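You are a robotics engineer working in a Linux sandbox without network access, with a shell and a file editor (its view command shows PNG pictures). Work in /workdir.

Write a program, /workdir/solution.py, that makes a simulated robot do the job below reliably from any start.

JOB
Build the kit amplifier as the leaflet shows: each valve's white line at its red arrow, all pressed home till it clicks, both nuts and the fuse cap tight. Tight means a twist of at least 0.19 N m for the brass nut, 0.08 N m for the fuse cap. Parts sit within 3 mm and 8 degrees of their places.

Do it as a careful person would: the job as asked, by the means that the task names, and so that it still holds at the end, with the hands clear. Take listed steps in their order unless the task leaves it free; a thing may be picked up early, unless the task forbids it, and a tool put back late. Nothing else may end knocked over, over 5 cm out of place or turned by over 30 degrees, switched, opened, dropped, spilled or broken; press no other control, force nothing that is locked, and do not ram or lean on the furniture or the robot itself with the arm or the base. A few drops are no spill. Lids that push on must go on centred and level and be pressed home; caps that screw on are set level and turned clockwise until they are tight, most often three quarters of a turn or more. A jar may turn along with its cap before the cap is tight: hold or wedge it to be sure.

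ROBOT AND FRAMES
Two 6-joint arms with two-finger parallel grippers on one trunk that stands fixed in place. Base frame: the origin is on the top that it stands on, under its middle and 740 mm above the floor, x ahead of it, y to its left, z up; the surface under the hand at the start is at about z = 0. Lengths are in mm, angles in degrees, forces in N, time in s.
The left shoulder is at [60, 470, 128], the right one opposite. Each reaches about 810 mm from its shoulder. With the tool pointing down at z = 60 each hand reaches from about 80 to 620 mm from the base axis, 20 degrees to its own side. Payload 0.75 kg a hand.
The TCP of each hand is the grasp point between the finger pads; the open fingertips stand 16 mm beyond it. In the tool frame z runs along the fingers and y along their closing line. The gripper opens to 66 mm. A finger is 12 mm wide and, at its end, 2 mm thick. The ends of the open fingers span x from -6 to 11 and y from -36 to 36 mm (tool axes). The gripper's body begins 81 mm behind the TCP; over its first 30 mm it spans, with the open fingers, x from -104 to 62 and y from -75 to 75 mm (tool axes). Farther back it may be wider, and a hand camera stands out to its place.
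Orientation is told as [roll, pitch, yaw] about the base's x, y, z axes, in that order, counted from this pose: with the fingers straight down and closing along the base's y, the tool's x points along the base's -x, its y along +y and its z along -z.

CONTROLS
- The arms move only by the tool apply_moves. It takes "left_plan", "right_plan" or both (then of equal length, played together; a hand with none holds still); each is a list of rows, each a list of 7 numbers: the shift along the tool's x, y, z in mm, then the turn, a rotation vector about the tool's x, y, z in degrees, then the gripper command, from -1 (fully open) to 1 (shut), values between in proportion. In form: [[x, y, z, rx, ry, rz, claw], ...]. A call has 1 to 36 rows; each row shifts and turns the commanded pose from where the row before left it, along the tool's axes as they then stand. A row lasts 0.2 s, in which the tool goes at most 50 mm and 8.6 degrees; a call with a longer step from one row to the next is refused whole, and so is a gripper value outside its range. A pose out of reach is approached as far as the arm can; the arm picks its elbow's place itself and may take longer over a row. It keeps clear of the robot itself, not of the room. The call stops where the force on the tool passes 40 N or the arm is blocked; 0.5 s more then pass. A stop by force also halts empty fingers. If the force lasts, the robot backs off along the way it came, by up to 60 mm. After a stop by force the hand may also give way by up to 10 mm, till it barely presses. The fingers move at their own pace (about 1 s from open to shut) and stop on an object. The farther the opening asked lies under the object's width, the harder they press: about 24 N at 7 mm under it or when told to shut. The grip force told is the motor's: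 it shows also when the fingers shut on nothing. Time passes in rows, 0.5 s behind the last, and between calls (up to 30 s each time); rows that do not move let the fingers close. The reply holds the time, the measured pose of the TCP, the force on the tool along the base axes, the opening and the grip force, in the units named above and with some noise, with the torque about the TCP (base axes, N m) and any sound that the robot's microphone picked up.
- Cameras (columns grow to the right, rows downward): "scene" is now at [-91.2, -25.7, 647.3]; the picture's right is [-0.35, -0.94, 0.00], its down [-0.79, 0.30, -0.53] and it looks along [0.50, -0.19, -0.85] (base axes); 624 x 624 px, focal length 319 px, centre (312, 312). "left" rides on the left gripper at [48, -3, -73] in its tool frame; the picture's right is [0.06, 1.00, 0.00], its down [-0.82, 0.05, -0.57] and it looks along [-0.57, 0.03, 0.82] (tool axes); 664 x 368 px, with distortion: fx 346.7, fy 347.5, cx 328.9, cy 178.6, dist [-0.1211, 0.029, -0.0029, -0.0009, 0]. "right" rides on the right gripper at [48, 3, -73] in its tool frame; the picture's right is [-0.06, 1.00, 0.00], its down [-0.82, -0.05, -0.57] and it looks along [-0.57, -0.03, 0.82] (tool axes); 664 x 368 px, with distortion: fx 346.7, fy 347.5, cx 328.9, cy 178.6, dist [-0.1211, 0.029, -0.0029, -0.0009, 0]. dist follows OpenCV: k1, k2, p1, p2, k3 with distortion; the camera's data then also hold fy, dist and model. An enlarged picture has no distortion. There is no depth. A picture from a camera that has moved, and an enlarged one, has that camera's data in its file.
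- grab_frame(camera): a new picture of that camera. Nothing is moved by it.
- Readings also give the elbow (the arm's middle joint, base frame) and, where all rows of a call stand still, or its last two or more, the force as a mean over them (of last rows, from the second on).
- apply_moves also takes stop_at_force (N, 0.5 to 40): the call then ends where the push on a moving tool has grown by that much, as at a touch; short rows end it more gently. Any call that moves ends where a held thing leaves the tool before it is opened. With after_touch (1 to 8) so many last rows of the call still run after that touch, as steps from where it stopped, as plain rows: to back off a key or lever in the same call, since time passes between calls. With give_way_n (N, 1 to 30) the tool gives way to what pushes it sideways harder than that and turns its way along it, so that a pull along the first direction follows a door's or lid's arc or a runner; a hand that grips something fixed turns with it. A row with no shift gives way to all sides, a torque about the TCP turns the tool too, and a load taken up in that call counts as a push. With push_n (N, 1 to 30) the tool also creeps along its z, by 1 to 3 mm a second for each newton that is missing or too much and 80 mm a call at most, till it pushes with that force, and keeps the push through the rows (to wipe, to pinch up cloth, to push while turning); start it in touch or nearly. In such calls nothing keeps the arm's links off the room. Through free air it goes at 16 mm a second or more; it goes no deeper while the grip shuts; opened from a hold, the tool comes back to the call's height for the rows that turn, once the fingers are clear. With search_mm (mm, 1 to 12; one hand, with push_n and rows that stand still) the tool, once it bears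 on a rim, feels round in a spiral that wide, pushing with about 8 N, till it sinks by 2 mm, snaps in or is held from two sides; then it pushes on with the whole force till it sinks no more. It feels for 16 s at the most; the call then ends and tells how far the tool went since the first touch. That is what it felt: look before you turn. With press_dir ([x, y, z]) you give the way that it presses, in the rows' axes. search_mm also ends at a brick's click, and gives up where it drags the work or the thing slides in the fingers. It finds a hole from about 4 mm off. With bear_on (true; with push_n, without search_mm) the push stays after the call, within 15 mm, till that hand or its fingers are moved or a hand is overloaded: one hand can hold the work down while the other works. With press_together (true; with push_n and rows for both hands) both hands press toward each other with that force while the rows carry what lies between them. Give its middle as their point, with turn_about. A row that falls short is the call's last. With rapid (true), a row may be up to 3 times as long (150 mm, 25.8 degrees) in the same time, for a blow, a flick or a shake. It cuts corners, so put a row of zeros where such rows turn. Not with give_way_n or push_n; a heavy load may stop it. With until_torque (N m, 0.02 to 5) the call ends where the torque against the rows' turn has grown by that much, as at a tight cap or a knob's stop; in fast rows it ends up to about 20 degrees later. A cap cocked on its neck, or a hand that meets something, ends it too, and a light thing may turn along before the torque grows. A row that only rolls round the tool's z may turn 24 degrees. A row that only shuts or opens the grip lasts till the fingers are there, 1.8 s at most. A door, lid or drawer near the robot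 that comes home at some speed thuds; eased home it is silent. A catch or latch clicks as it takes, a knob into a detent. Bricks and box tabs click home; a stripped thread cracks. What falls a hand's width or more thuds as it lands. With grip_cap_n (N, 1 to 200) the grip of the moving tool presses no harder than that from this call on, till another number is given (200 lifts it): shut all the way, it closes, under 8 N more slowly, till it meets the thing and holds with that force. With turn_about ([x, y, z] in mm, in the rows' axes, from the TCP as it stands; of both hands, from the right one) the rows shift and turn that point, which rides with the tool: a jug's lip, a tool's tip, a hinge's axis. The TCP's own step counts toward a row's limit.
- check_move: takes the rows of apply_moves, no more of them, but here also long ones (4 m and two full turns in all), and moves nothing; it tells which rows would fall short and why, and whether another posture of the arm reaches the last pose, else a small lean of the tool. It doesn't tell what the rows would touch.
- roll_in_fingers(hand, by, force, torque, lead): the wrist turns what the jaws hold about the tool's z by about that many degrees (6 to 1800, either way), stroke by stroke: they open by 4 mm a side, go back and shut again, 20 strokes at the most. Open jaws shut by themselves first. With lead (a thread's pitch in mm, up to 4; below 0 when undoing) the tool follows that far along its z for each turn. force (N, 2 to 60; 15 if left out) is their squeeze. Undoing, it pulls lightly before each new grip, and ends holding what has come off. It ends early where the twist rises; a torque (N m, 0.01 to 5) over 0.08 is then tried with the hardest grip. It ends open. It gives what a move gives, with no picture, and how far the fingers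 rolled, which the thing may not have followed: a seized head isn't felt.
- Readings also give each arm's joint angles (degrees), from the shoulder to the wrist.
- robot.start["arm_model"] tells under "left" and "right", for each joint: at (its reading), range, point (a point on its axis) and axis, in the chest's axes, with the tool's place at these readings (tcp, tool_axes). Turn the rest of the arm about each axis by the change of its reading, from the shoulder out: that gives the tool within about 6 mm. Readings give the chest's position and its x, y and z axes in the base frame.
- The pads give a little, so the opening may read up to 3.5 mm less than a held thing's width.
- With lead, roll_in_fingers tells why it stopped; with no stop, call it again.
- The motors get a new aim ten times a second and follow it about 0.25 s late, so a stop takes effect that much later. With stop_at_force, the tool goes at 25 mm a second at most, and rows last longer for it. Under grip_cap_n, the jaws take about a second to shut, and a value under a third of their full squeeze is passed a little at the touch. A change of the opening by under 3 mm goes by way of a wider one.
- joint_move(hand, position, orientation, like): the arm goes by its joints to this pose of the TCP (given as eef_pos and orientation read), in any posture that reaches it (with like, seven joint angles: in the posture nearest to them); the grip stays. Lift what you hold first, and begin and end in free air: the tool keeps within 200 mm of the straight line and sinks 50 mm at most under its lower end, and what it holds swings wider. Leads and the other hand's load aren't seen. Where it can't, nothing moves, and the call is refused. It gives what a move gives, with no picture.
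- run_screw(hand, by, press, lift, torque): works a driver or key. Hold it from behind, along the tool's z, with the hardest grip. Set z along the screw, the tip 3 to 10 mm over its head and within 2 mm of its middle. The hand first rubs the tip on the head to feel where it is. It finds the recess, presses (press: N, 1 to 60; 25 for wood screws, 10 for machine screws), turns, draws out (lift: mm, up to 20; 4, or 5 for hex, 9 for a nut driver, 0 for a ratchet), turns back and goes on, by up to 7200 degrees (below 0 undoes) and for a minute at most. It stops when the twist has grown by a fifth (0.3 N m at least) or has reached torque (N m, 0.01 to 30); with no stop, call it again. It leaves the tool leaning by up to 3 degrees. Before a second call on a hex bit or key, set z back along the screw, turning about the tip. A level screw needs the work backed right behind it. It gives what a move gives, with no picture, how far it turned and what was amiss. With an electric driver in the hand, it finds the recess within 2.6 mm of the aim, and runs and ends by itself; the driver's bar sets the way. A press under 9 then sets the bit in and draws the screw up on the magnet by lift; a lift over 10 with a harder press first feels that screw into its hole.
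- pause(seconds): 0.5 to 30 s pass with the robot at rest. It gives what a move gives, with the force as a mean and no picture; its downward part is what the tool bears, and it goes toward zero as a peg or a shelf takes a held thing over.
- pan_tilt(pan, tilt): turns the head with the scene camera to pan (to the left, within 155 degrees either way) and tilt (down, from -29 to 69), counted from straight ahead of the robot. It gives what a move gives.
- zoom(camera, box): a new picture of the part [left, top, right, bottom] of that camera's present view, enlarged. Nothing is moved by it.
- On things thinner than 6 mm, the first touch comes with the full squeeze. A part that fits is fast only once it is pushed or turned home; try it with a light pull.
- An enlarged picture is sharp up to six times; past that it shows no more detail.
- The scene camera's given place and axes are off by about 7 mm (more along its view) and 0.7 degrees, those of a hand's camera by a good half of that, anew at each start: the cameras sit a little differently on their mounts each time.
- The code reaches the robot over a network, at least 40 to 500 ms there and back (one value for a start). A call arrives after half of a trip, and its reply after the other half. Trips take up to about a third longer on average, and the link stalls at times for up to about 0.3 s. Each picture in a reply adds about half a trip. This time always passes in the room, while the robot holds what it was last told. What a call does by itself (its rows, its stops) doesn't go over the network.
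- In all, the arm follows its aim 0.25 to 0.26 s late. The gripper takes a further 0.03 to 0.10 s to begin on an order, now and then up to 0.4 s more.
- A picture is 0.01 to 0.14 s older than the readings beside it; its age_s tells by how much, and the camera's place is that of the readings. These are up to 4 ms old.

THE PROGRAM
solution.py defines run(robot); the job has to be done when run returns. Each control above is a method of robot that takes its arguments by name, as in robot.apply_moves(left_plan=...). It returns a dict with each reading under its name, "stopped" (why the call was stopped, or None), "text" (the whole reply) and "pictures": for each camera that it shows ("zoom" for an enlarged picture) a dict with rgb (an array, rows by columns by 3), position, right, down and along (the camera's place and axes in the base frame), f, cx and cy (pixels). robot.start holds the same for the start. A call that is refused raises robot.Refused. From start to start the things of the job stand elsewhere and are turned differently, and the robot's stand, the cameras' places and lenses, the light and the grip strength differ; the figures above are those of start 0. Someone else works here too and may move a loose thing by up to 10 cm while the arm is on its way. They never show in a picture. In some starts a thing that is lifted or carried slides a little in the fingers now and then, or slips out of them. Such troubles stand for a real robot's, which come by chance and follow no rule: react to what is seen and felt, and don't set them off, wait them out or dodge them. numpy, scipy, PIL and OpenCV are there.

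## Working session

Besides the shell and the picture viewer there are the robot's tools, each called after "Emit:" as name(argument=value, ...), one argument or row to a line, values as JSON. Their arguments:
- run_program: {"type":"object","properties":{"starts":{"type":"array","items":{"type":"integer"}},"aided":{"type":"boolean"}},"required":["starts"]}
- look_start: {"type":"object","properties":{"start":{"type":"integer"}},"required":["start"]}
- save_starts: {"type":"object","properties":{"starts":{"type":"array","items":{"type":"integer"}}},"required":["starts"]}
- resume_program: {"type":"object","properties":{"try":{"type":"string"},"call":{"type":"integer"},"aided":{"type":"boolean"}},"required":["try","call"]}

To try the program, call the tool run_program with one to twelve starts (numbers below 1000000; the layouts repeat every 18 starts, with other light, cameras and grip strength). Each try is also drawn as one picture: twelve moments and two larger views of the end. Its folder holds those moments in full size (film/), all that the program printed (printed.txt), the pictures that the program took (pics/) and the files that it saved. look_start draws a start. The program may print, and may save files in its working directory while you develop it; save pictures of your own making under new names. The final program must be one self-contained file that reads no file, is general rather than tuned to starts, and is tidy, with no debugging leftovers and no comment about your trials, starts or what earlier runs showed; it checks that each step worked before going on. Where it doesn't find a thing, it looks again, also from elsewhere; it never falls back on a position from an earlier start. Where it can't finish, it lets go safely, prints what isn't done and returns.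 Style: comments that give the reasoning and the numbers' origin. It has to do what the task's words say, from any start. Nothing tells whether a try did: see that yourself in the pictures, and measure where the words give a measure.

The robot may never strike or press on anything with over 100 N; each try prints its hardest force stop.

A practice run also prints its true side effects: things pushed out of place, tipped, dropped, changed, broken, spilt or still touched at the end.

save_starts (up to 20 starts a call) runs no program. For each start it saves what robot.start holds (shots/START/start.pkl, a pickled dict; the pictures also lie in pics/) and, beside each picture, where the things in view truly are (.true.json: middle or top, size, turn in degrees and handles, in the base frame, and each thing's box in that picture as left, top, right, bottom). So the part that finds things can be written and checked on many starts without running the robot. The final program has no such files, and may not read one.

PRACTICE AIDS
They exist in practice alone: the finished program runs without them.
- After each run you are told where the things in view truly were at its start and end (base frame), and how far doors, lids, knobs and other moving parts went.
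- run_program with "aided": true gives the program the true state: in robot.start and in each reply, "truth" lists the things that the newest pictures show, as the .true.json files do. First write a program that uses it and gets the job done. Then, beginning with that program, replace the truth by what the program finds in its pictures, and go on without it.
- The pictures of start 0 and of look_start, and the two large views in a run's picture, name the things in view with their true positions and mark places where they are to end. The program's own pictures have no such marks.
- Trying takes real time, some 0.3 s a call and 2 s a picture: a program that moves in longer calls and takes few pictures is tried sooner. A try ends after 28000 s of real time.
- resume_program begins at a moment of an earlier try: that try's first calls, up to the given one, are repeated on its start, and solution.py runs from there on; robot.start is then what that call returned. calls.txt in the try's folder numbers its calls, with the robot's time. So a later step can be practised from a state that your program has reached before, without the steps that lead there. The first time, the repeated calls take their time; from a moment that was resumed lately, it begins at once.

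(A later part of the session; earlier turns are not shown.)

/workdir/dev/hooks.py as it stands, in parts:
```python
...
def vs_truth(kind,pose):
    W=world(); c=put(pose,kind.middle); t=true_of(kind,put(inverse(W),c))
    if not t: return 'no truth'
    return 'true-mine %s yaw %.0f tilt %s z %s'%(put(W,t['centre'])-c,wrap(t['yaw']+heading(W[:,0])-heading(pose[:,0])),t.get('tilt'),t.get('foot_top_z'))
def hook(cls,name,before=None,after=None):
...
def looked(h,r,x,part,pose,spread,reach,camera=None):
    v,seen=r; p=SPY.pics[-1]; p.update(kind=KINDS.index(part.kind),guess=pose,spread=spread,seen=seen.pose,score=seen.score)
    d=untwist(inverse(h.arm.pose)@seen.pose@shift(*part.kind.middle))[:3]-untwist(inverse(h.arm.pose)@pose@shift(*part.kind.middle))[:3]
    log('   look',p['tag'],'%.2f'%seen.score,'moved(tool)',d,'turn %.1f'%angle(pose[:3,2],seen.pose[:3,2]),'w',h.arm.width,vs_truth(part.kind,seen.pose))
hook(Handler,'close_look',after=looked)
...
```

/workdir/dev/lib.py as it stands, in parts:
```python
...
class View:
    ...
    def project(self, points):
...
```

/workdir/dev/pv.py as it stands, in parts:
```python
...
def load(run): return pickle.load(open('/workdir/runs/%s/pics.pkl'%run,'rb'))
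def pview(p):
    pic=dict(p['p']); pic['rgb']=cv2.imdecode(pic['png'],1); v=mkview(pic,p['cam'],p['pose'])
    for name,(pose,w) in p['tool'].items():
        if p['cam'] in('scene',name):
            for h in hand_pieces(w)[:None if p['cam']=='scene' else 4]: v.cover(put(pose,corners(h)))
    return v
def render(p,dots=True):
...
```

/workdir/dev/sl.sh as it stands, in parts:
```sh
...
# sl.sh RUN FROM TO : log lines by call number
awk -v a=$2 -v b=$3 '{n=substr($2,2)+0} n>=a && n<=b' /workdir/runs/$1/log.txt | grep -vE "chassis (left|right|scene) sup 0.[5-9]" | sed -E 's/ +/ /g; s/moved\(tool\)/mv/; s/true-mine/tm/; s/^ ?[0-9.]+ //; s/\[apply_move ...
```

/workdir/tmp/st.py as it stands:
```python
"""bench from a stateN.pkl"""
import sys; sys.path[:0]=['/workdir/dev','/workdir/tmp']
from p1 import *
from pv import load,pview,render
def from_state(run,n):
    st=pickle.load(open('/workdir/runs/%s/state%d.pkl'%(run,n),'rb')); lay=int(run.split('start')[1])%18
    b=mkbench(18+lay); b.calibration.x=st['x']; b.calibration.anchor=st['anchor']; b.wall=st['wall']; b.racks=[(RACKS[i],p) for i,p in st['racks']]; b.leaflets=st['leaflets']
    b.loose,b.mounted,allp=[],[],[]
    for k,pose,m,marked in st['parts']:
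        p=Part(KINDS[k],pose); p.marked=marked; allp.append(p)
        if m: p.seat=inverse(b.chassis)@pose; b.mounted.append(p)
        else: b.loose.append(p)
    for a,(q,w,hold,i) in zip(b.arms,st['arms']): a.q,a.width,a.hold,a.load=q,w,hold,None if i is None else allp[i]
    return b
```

```bash
cd /workdir && grep -A200 "#160 " runs/024_start117/log.txt | grep -vE "RECOVER|SURVEY|chassis (scene|left|right) sup 0.[6-9]|check_move|permits" | sed -E 's/ +/ /g; s/^ ?[0-9.]+ //; s/true-mine/tm/; s/moved\(tool\)/mv/' | cut -c1-150 | head -30; grep -E "look|dip|inserted" runs/024_start109/log.txt | sed -E 's/ +/ /g; s/^ ?[0-9.]+ //; s/true-mine/tm/; s/moved\(tool\)/mv/' | cut -c1-130 | head -12; n=$(grep "look confirm" runs/024_start117/log.txt | tail -1 | sed -E 's/.*#([0-9]+).*/\1/'); m=$(grep "look confirm" runs/024_start109/log.txt | head -1 | sed -E 's/.*#([0-9]+).*/\1/'); cat > tmp/k9.py <<E
from st import *
ims=[render([p for p in load(r) if p['n']==n][-1],d) for r,n in (('024_start117',$n),('024_start109',$m)) for d in (0,1)]
v=pview([p for p in load('024_start121') if p['tag']=='survey'][-1]); c=[]
for at in [(413.9,100.1,16),(438.3,-158.8,5.6),(373.5,92.2,66),(537,-282,3.5),(300,-171,53),(435,126,5.7)]:
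    x,y=v.project(np.array(at,float)).astype(int); c.append(cv2.resize(v.rgb[y-55:y+55,x-55:x+55],(221,221)))
im=np.vstack([np.hstack(ims[:2]),np.hstack(ims[2:])]); cv2.imwrite('/workdir/tmp/v.png',np.vstack([im[:,:1326],np.hstack(c)])[...,::-1])
E
python3 tmp/k9.py
```

```text
#161 SET DOWN [ 91. -185. 3.1]
#163 look check_hold 0.57 mv [ 0.2 -0.2 0. ] turn 0.1 w 4.8 tm [-1.8 0.4 0. ] yaw 158 tilt 90 z [14.0, 22.0]
#163 hold [ 0.2 -0.2 0. -0.2 -0. -0. ] tm [-1.8 0.4 0. ] yaw 158 tilt 90 z [14.0, 22.0]
#165 dip(2) 0.0 miss [-0.1 -0.3] F [1.5, -1.3, 3.6] [-0.06, 0.09, 0.05] w 4.8 
#178 missing [] racks 3 leaflets 2 fallen ['fuse'] min score 0.45
#178 PICK fuse right at [ 74.7 -185.4 3.1] lean 90 tilt 45 open 24.0 score 0.71
#180 look locate 0.65 mv [ 1.2 0.3 -1.5] turn 0.3 w 23.7 tm [ 0. 0.3 -0.4] yaw -90 tilt 90 z [-1.0, 7.0]
#185 nudge 2.0 F [0.2, -1.5, 2.7] [0.02, 0.08, 0.06] w 23.8 
#188 look check_hold 0.28 mv [-2. -1. 1.9] turn 0.0 w 5.2 tm [-2.8 0.9 0.3] yaw -158 tilt 89 z [25.0, 33.0]
#189 hold [-1.4 -0.6 -1.4 0.2 18. -0. ] tm [5.3 0.7 2.8] yaw -89 tilt 89 z [25.0, 33.0]
#189 MOUNT fuse [115. -68.]
#191 look check_hold 0.20 mv [-0.1 0.1 -0. ] turn 0.0 w 5.1 tm [ 5.3 -1.5 -6.1] yaw -25 tilt 17 z [71.0, 104.0]
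#192 hold [ 3.2 -2.1 2.2 -0.1 5.9 0. ] tm [11.2 -2.4 -7. ] yaw -25 tilt 17 z [71.0, 104.0]
#196 dip(3) -4.2 miss [-0.2 0.3] [0.5 0.2 9.8 0.4 0. 0.2] F [2.0, 1.8, 0.8] [-0.11, 0.02, -0.01] w 5.1 
#197 lower -2 [-0.2 -0.8 0.4 -0.3 -0.2 0. ] F [3.1, 1.8, 5.1] [-0.16, 0.12, -0.03] w 5.1 
#198 press 6 [-0. -1.9 0.4 -0.5 -0.3 -0. ] F [1.81, 0.69, 7.7] [-0.22, 0.2, -0.02] w 5.1 unsynced
#198 inserted True [] tool lean 21
#203 look confirm 0.74 mv [-0.2 0.2 -0.1] turn 1.0 w 24.3 tm [ 25.8 25.8 -17. ] yaw -53 tilt 90 z [49.0, 57.0]
#203 mounted tm [ 26.1 25.9 -17. ] yaw -53 tilt 90 z [49.0, 57.0] likeness 0.64
#205 END fuse tm [ 26.1 25.9 -17. ] yaw -53 tilt 90 z [49.0, 57.0]
#41 look locate 0.54 mv [ 4.5 3.5 -0. ] turn 0.0 w 24.3 tm [4.6 0.9 0.1] yaw -90 tilt 0 z [4.0, 36.0]
#55 dip(4) 1.2 miss [ 0. -0.4] [ 1.3 -0.1 15.2 -0.8 -0. -0.1] F [-0.7, -4.1, 6.8] [0.09, -0.02, 0.06] w 5.0 
#61 dip(4) 0.8 miss [ 0.3 -0.3] [ 0.2 -0.8 14.8 -0.8 -0.2 0.4] F [-1.0, -2.1, 5.0] [-0.04, 0.09, 0.03] w 5.0 
#66 dip(3) -2.0 miss [ 0.3 -0.2] [ 0.3 0.7 12. -0.6 0.4 0.1] F [0.8, -1.7, -1.9] [0.16, 0.02, 0.05] w 5.0 
#69 inserted True [] tool lean 0
#74 look confirm 0.53 mv [0.4 0.2 0.1] turn 0.6 w 24.4 tm [0.1 0.2 0.1] yaw 11 tilt 0 z [54.0, 86.0]
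#76 look locate 0.67 mv [3.9 1.6 0. ] turn 0.0 w 40.4 tm [ 1.8 0.3 -0. ] yaw -47 tilt 0 z [0.0, 30.0]
#85 look check_hold 0.61 mv [ 0.4 -0.1 0.2] turn 0.3 w 20.9 tm [-0.3 0.6 -0.3] yaw -46 tilt 1 z [95.0, 125.0]
#93 dip(7) -3.0 miss [-0.4 0.7] [-0.3 0.9 20. -0.3 0.5 0.4] F [0.9, 1.8, 0.5] [-0.06, 0.04, -0.04] w 20.9 
#99 dip(6) -2.2 miss [-0. -0.6] [-0.7 0. 2.8 -0. 0.9 0.3] F [-1.0, -0.9, -0.4] [0.1, -0.07, -0.02] w 20.9 
#102 inserted True [] tool lean 0
#107 look confirm 0.69 mv [0.5 0. 0.3] turn 1.2 w 39.6 tm [-0. 1.3 0.3] yaw 85 tilt 0 z [63.0, 93.0]
```

View /workdir/tmp/v.png

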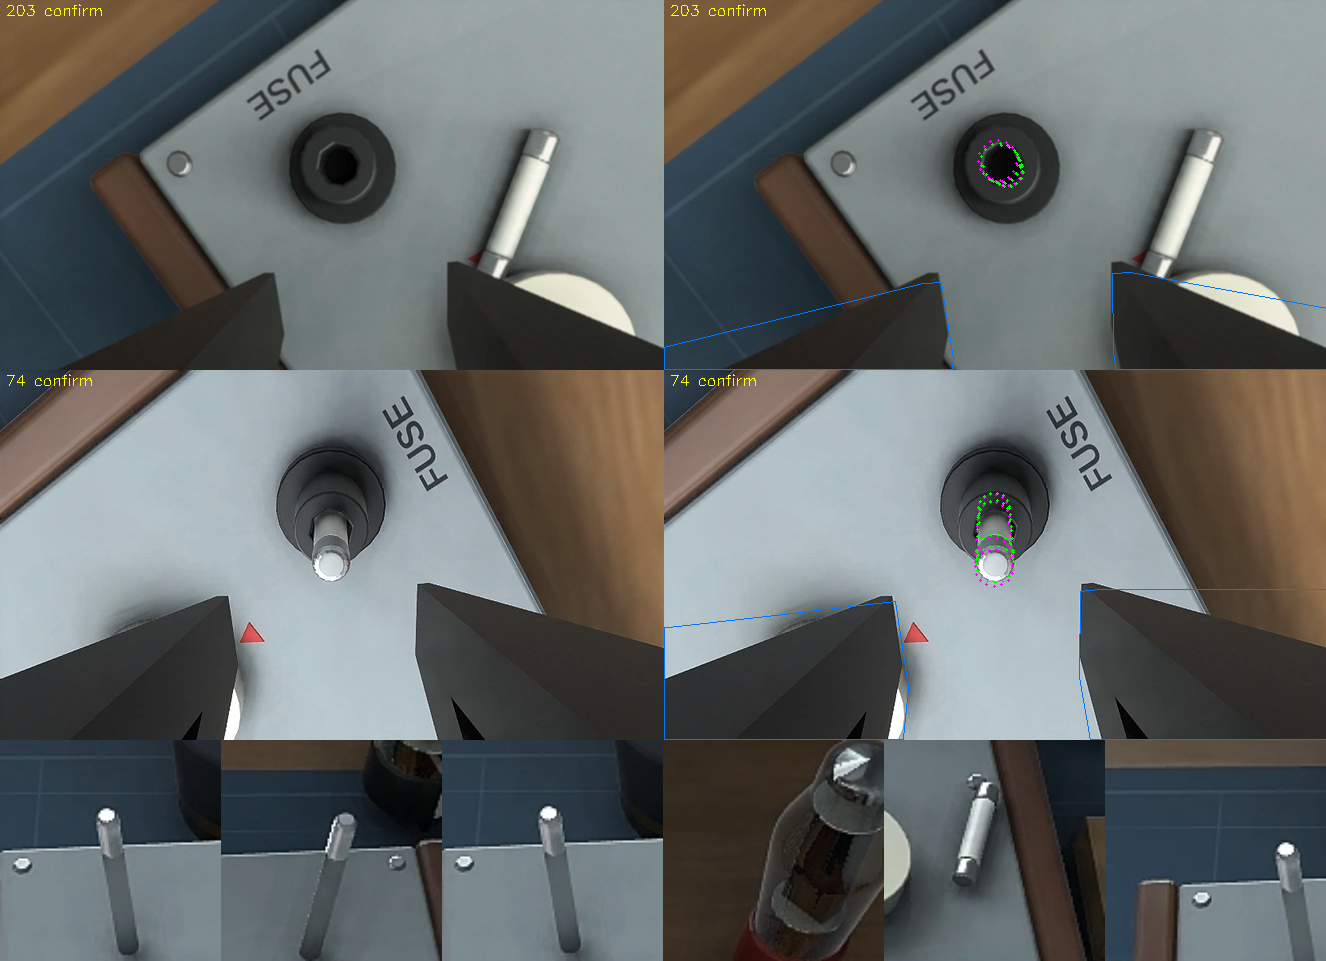

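```bash
cd /workdir && cat runs/024_start108/log.txt | grep -E "PICK|TROUBLE|locate|missing|SET DOWN|MOUNT|inserted|PRESS|pressed|SEARCH" | sed -E 's/ +/ /g; s/^ ?[0-9.]+ //; s/true-mine/tm/; s/moved\(tool\)/mv/' | cut -c1-140; echo; cat runs/024_start123/log.txt | grep -E "PICK|TROUBLE|missing|SET DOWN|MOUNT|inserted|PRESS|pressed|SEARCH|SWUNG" | sed -E 's/ +/ /g; s/^ ?[0-9.]+ //; s/true-mine/tm/; s/moved\(tool\)/mv/' | cut -c1-110
```

```text
#39 missing [] racks 3 leaflets 2 fallen ['small valve'] min score 0.60
#39 PICK small valve right at [ 308.8 -336.7 28.5] lean 0 tilt 0 open 39.0 score 0.69
#41 look locate 0.43 mv [0.1 0.1 0. ] turn 0.0 w 39.3 tm [-0. 0.3 0.5] yaw 124 tilt 0 z [0.0, 57.0]
#53 SET DOWN [105. 25. 0.]
#59 PICK small valve right at [105.8 24.5 28.5] lean 0 tilt 0 open 39.0 score 0.69
#61 look locate 0.69 mv [-0.7 -0.4 -0. ] turn 0.0 w 39.3 tm [-1.2 -1.2 0.4] yaw 1 tilt 0 z [0.0, 57.0]
#74 MOUNT small valve [35. -8.]
#82 inserted True ['snap'] tool lean 1
#87 PICK small valve right at [ 364.4 -516.2 19.5] lean 59 tilt 45 open 39.0 score 0.64
#89 look locate 0.50 mv [ 6. -1.9 2.5] turn 0.3 w 38.5 tm [3.8 3.2 0.2] yaw -20 tilt 63 z [-5.0, 43.0]
#90 PICK small valve right at [ 355.1 -517.9 22.9] lean 87 tilt 60 open 39.0 score 0.64
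#92 look locate 0.29 mv [-0.6 0.5 0. ] turn 0.3 w 38.5 tm [ 6.3 2.2 -3.9] yaw -11 tilt 63 z [-5.0, 43.0]
#94 TROUBLE the small valve is not where it was seen ['locate', 'pick', 'deliver', 'advance', 'build']
#105 missing [] racks 3 leaflets 2 fallen ['small valve'] min score 0.60
#105 PICK small valve right at [ 363.7 -517. 20.1] lean 57 tilt 45 open 39.0 score 0.64
#107 look locate 0.59 mv [ 5.3 -0.3 1.8] turn 1.1 w 38.5 tm [ 4. 2.2 -0.7] yaw -29 tilt 63 z [-5.0, 43.0]
#107 PICK small valve right at [ 357.4 -516.5 28.4] lean 57 tilt 12 open 39.0 score 0.64
#109 look locate 0.54 mv [ 14.1 7.9 -17.3] turn 1.1 w 38.5 tm [-18.8 3. -10. ] yaw -29 tilt 63 z [-5.0, 43.0]
#109 PICK small valve right at [ 365. -521.2 19.9] lean 58 tilt 45 open 39.0 score 0.64
#111 look locate 0.59 mv [6.7 3.7 1.8] turn 1.0 w 38.5 tm [ 4.2 2.3 -0.4] yaw -29 tilt 63 z [-5.0, 43.0]
#111 PICK small valve right at [ 357.4 -516.6 32.2] lean 58 tilt 12 open 39.0 score 0.64
#113 look locate 0.53 mv [ 17.8 8.7 -20.7] turn 0.5 w 38.5 tm [-23.9 2.5 -13.2] yaw -29 tilt 63 z [-5.0, 43.0]
#113 PICK small valve right at [ 364.1 -521.6 19.6] lean 58 tilt 45 open 39.0 score 0.64
#115 look locate 0.62 mv [5.9 3.8 2. ] turn 1.0 w 38.5 tm [4.2 2.4 0.1] yaw -29 tilt 63 z [-5.0, 43.0]
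#115 PICK small valve right at [ 357.3 -517.1 27.7] lean 59 tilt 12 open 39.0 score 0.64
#117 look locate 0.38 mv [ 17.1 4.7 -19.5] turn 0.6 w 38.5 tm [-21.4 -0. -9.1] yaw -29 tilt 63 z [-5.0, 43.0]
#118 PICK small valve right at [ 363.9 -520.1 20.4] lean 65 tilt 45 open 39.0 score 0.64
#120 look locate 0.33 mv [4.4 3.6 1.1] turn 0.3 w 38.5 tm [ 3.2 1.7 -1.4] yaw -29 tilt 63 z [-5.0, 43.0]
#121 PICK small valve right at [ 359. -516.6 27.6] lean 61 tilt 12 open 39.0 score 0.64
#123 look locate 0.35 mv [ 16. 4. -20.4] turn 0.5 w 38.5 tm [-23.1 1.3 -9.5] yaw -19 tilt 63 z [-5.0, 43.0]
#124 PICK small valve right at [ 364.1 -520.9 20.9] lean 65 tilt 45 open 39.0 score 0.64
#126 look locate 0.39 mv [4.9 2.4 2.2] turn 0.3 w 38.5 tm [ 3.8 4. -1.7] yaw -29 tilt 63 z [-5.0, 43.0]
#127 PICK small valve right at [ 360.7 -517.2 21.6] lean 97 tilt 60 open 39.0 score 0.64
#129 look locate 0.35 mv [-2.4 0.5 -2.3] turn 0.3 w 38.5 tm [ 4.7 2.9 -3.1] yaw -27 tilt 63 z [-5.0, 43.0]
#140 TROUBLE no way is found to take it to its place ['deliver', 'advance', 'build', 'run', 'run']
#141 SET DOWN [ 15. -185. 0.]
#160 missing [] racks 3 leaflets 2 fallen ['small valve'] min score 0.59
#160 PICK small valve right at [ 15.2 -190.1 11.1] lean 86 tilt 45 open 39.0 score 0.59
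#162 look locate 0.61 mv [-1.1 -3.8 -1. ] turn 1.6 w 39.4 tm [ 0.6 -3.6 -0.3] yaw -92 tilt 90 z [-3.0, 24.0]
#187 SET DOWN [ 15. -125. 0.]
#195 PICK small valve right at [ 13.5 -124.2 28.5] lean 0 tilt 0 open 39.0 score 0.59
#198 look locate 0.71 mv [-1. -1. -0.] turn 0.0 w 39.6 tm [ 0.1 -3. 0.4] yaw -19 tilt 0 z [0.0, 57.0]
#210 MOUNT small valve [-35. -8.]
#222 inserted True ['snap', 'snap'] tool lean 0
#226 PICK valve shield right at [ 366.5 -316.5 24. ] lean 0 tilt 0 open 46.0 score 0.85
#228 look locate 0.58 mv [-1. -3.1 0. ] turn 0.0 w 45.4 tm [ 1.1 1.9 -0.1] yaw 84 tilt 0 z [0.0, 48.0]
#233 MOUNT valve shield [35. -8.]
#244 inserted True ['snap', 'snap', 'snap'] tool lean 1
#248 PRESS HOME small valve right
#260 pressed 1.1 ['snap', 'pop', 'snap']
#260 PICK valve shield right at [ 178.9 -312.8 24. ] lean 0 tilt 0 open 46.0 score 0.85
#263 look locate -0.36 mv [-6.6 12.9 -0. ] turn 0.0 w 45.5 tm [-91.7 1. -0. ] yaw 75 tilt 0 z [0.0, 48.0]
#264 TROUBLE the valve shield is not where it was seen ['locate', 'pick', 'deliver', 'advance', 'build']
#275 missing [] racks 3 leaflets 2 fallen [] min score 0.60
#275 PICK valve shield right at [ 102.8 -311.6 24. ] lean 0 tilt 0 open 46.0 score 0.84
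#277 look locate 0.63 mv [ 1.9 -1.3 0. ] turn 0.0 w 45.5 tm [ 1.1 -0.6 0. ] yaw 75 tilt 0 z [0.0, 48.0]
#286 MOUNT valve shield [-35. -8.]
#302 inserted True ['pop', 'snap', 'snap'] tool lean 1
#306 PRESS HOME small valve right
#314 pressed 1.1 ['pop', 'snap', 'snap']

#39 missing [] racks 3 leaflets 2 fallen ['rectifier valve', 'small valve'] min score 0.55
#39 PICK small valve right at [ 166.9 -138.8 28.5] lean 0 tilt 0 open 39.0 score 0.75
#61 MOUNT small valve [35. -8.]
#71 inserted True ['snap'] tool lean 1
#75 PICK small valve right at [ 258.3 -380.6 10.7] lean 87 tilt 90 open 39.0 score 0.55
#85 SET DOWN [ 290.3 -529.2 10.4]
#91 PICK small valve right at [ 316.7 -515.2 10.4] lean 90 tilt 45 open 39.0 score 0.55
#124 SET DOWN [ 75. -155. 0.]
#130 PICK small valve right at [ 74.3 -155.3 28.5] lean 0 tilt 12 open 39.0 score 0.55
#151 SET DOWN [135. -5. 0.]
#158 PICK small valve left at [133.9 -2.1 28.5] lean 0 tilt 0 open 39.0 score 0.55
#171 MOUNT small valve [-35. -8.]
#184 inserted True ['snap'] tool lean 1
#189 PICK valve shield right at [ 125.4 -210.7 24. ] lean 0 tilt 0 open 46.0 score 0.85
#203 MOUNT valve shield [35. -8.]
#218 inserted True ['snap', 'pop'] tool lean 1
#222 PRESS HOME small valve right
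#228 pressed -1.4 ['snap', 'pop', 'snap']
#228 PRESS HOME valve shield right
#239 pressed -1.1 ['pop', 'snap', 'snap']
#239 PRESS HOME small valve right
#250 pressed -0.7 ['pop', 'snap', 'snap']
#250 PRESS HOME valve shield right
#259 pressed -0.9 ['pop', 'snap', 'snap']
#259 PRESS HOME small valve right
#274 pressed -0.8 ['snap', 'pop', 'snap']
#274 PRESS HOME small valve right
#283 pressed -0.5 ['snap', 'pop', 'snap']
#283 PICK valve shield right at [ 237.5 -416.4 24. ] lean 0 tilt 12 open 46.0 score 0.88
#292 MOUNT valve shield [-35. -8.]
#321 inserted True ['pop', 'snap', 'pop'] tool lean 11
#325 PRESS HOME small valve right
#335 pressed -0.5 ['snap', 'pop', 'snap']
#335 PRESS HOME valve shield right
#343 pressed -0.7 ['pop', 'snap', 'snap']
#343 PRESS HOME small valve right
#353 pressed -0.6 ['pop', 'snap', 'snap']
#353 PRESS HOME valve shield right
#365 pressed -0.6 ['pop', 'snap', 'snap']
#365 PRESS HOME small valve right
#376 pressed -0.4 ['pop', 'snap', 'snap']
```

```bash
cd /workdir; ls; wc -l src/*
```

```text
build.py
dev
mont.py
pics
runs
shots
solution.py
src
start0
tmp
   139 src/10_geometry.py
   232 src/20_edges.py
    87 src/30_chassis.py
   138 src/35_parts.py
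    58 src/37_furniture.py
   346 src/38_finding.py
   419 src/40_arm.py
    83 src/50_room.py
   336 src/60_bench.py
   301 src/70_plan.py
   435 src/75_handling.py
   169 src/80_job.py
  2743 total
```

```bash
cd /workdir; cat src/80_job.py
```

```text
# ---------------------------------------------------------------------------------------------
# The job
# ---------------------------------------------------------------------------------------------

def steps():
    """The leaflet's steps in their order: a kind of part and its places."""
    listed = [(TRANSFORMER, STUDS, 50, [108]), (NUT, STUDS, 99.8, [108]),
              (CAPACITOR, CAPACITOR_SOCKETS, 50.5, [58.7]), (RECTIFIER, [RECTIFIER_SOCKET], 50.5, [60.7]),
              (SMALL_VALVE, SMALL_SOCKETS, 50.5, [57.7]), (SHIELD, SMALL_SOCKETS, 50, [108, 57.7]),
              (POWER_VALVE, POWER_SOCKETS, 50.5, [60.7]), (FUSE, [FUSE_HOLDER], 54, [68]),
              (FUSE_CAP, [FUSE_HOLDER], 63, [86, 68]), (JEWEL, [LAMP], 51.5, [59.7]), (KNOB, SHAFTS, 53, [64.3])]
    return [Step(kind, [Place(kind, at, foot, rims) for at in places]) for kind, places, foot, rims in listed]


class Step:
    """The places still to be filled with a kind of part, and the mounted parts that are still to
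    be screwed down or pressed home."""

    def __init__(self, kind, places):
        self.kind, self.places, self.slack = kind, places, []

    @property
    def done(self):
        return not self.places and not self.slack


class Job:
    def __init__(self, robot):
        self.bench, self.steps, self.mishaps = Bench(robot), steps(), (Trouble, robot.Refused)

    def build(self):
        self.bench.calibrate()
        self.bench.survey()
        for step in self.steps:
            self.bench.whim, troubles, upset = 0.0, 0, False
            while not step.done:
                try:
                    if upset:
                        self.recover(step)
                    upset = False
                    self.advance(step)
                except self.mishaps as trouble:
                    print(f"{step.kind.name}: {trouble}")
                    self.bench.whim, troubles, upset = troubles, troubles + 1, True
                    if troubles > 7:
                        return

    def withdraw(self):
        """Leaves both hands empty and out of the way, and tells what isn't done."""
        left = [step for step in self.steps if not step.done]
        for arm in self.bench.arms:
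            for _ in range(3):
                try:
                    if left:
                        self.empty(arm, left[0])
                    self.bench.park(arm)
                    break
                except self.mishaps as trouble:
                    print(f"{arm.name} hand: {trouble}")
        for step in left:
            print(f"Not done: {step.kind.name}")

    def advance(self, step):
        """Makes a mounted part fast, or else mounts the next."""
        bench, kind = self.bench, step.kind
        if step.slack:
            self.make_fast(step.slack[0], step)
        else:
            if not any(part.kind is kind for part in bench.loose):
                bench.search(kind)
            parts = [part for part in bench.loose if part.kind is kind]
            part, place, way = Planner(bench, kind).choose(parts, step.places)
            self.deliver(part, place, way)
            step.places.remove(place)
            # A shield can rock its valve loose unheard, since only a call's last sound is told.
            covered = [other for other in bench.mounted if other.kind is SMALL_VALVE
                       and kind is SHIELD and length((other.seat - part.seat)[:2, 3]) < 1]
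            if kind in THREADS or kind in LATCHED and not part.clicked:
                step.slack += covered + [part]
            step.slack += covered
        for arm in bench.arms if not step.slack else ():
            # What has popped isn't told, so all that stood near is pressed, the shields first.
            near = [part for part in bench.parts() if part in bench.mounted and part.kind in LATCHED
                    and any(length((part.centre - at)[:2]) < 70 for at in arm.pops)]
            step.slack += sorted(near, key=lambda part: part.kind is not SHIELD)
            arm.pops = []

    def make_fast(self, part, step):
        """Screws a mounted part down or presses it home, with the hand that does so best."""
        bench = self.bench
        bench.parts()
        planner = Planner(bench, part.kind)
        plan = planner.stroke if part.kind in THREADS else planner.prod
        (cost, *how), arm = min(((plan(arm, part), arm) for arm in bench.arms), key=lambda way: way[0][0])
        if cost > 100:
            raise Trouble(f"no hand can get at the {part.kind.name}")
        if part.kind in THREADS:
            height, seated = 0.0, Handler(bench, arm).tighten(part, *how)
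        else:
            height = Handler(bench, arm).press_home(part, *how)
            seated = part.clicked or height < 3 and (part.kind not in KEYED or part.kind is not step.kind)
        if not seated and part.kind is not step.kind:
            raise Trouble(f"the {part.kind.name} has come out")
        step.slack.pop(0)
        if not seated:
            # It is gone, stands on a rim, or its key is turned: it has to be put in anew.
            bench.mounted.remove(part)
            bench.loose.append(Part(part.kind, lifted(part.pose, height)))
            bench.lost[part.kind] = part.centre
            step.places.append(part.place)
            raise Trouble(f"the {part.kind.name} is not seated")

    def deliver(self, part, place, way):
        """Takes a part to its place, by way of the table where it needs another hand or grasp."""
        bench, kind = self.bench, part.kind
        for _ in range(10):
            if np.isinf(way[0]):
                break
            _, arm, grasp, opening, stand = way
            handler = Handler(bench, arm)
            if not arm.load:
                if handler.pick(part, grasp, opening) and kind in BASES:
                    handler.find_line()
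            elif stand is not None:
                handler.set_down(stand)
            elif handler.mount(place):
                return
            direct = not arm.load or part.marked or kind not in KEYED
            way = Planner(bench, kind).best(part, place, [arm] if arm.load else bench.arms, direct)
        if not part.upright and all(arm.load is not part for arm in bench.arms):
            # What was taken for a fallen part may be something else.
            bench.loose.remove(part)
            bench.lookalikes.append(part)
        raise Trouble("no way is found to take it to its place")

    def recover(self, step):
        """Empties the hands and maps the table anew."""
        for arm in self.bench.arms:
            self.empty(arm, step)
        self.bench.survey()

    def empty(self, arm, step):
        """Puts down what a hand still holds, and draws the open hand back."""
        bench, handler, part = self.bench, Handler(self.bench, arm), arm.load
        if part and handler.holds():
            arm.rise(20)
            way = Planner(bench, part.kind).best(part, step.places[0], [arm], direct=False)
            if np.isfinite(way[0]):
                return handler.set_down(way[4])
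            # With nowhere to take it, it is at least lowered till it bears on something.
            for _ in range(2):
                arm.press(4, 25)
        if part:
            bench.loose.remove(part)
            bench.lost[part.kind], arm.load = handler.held[:3, 3], None
        if arm.claw == 1:
            arm.jaws(arm.width + 14)
            arm.line(backed(arm.pose, 35), 9)


def run(robot):
    job = Job(robot)
    try:
        job.build()
    except job.mishaps as trouble:
        print(f"Stopping: {trouble}")
    job.withdraw()
```

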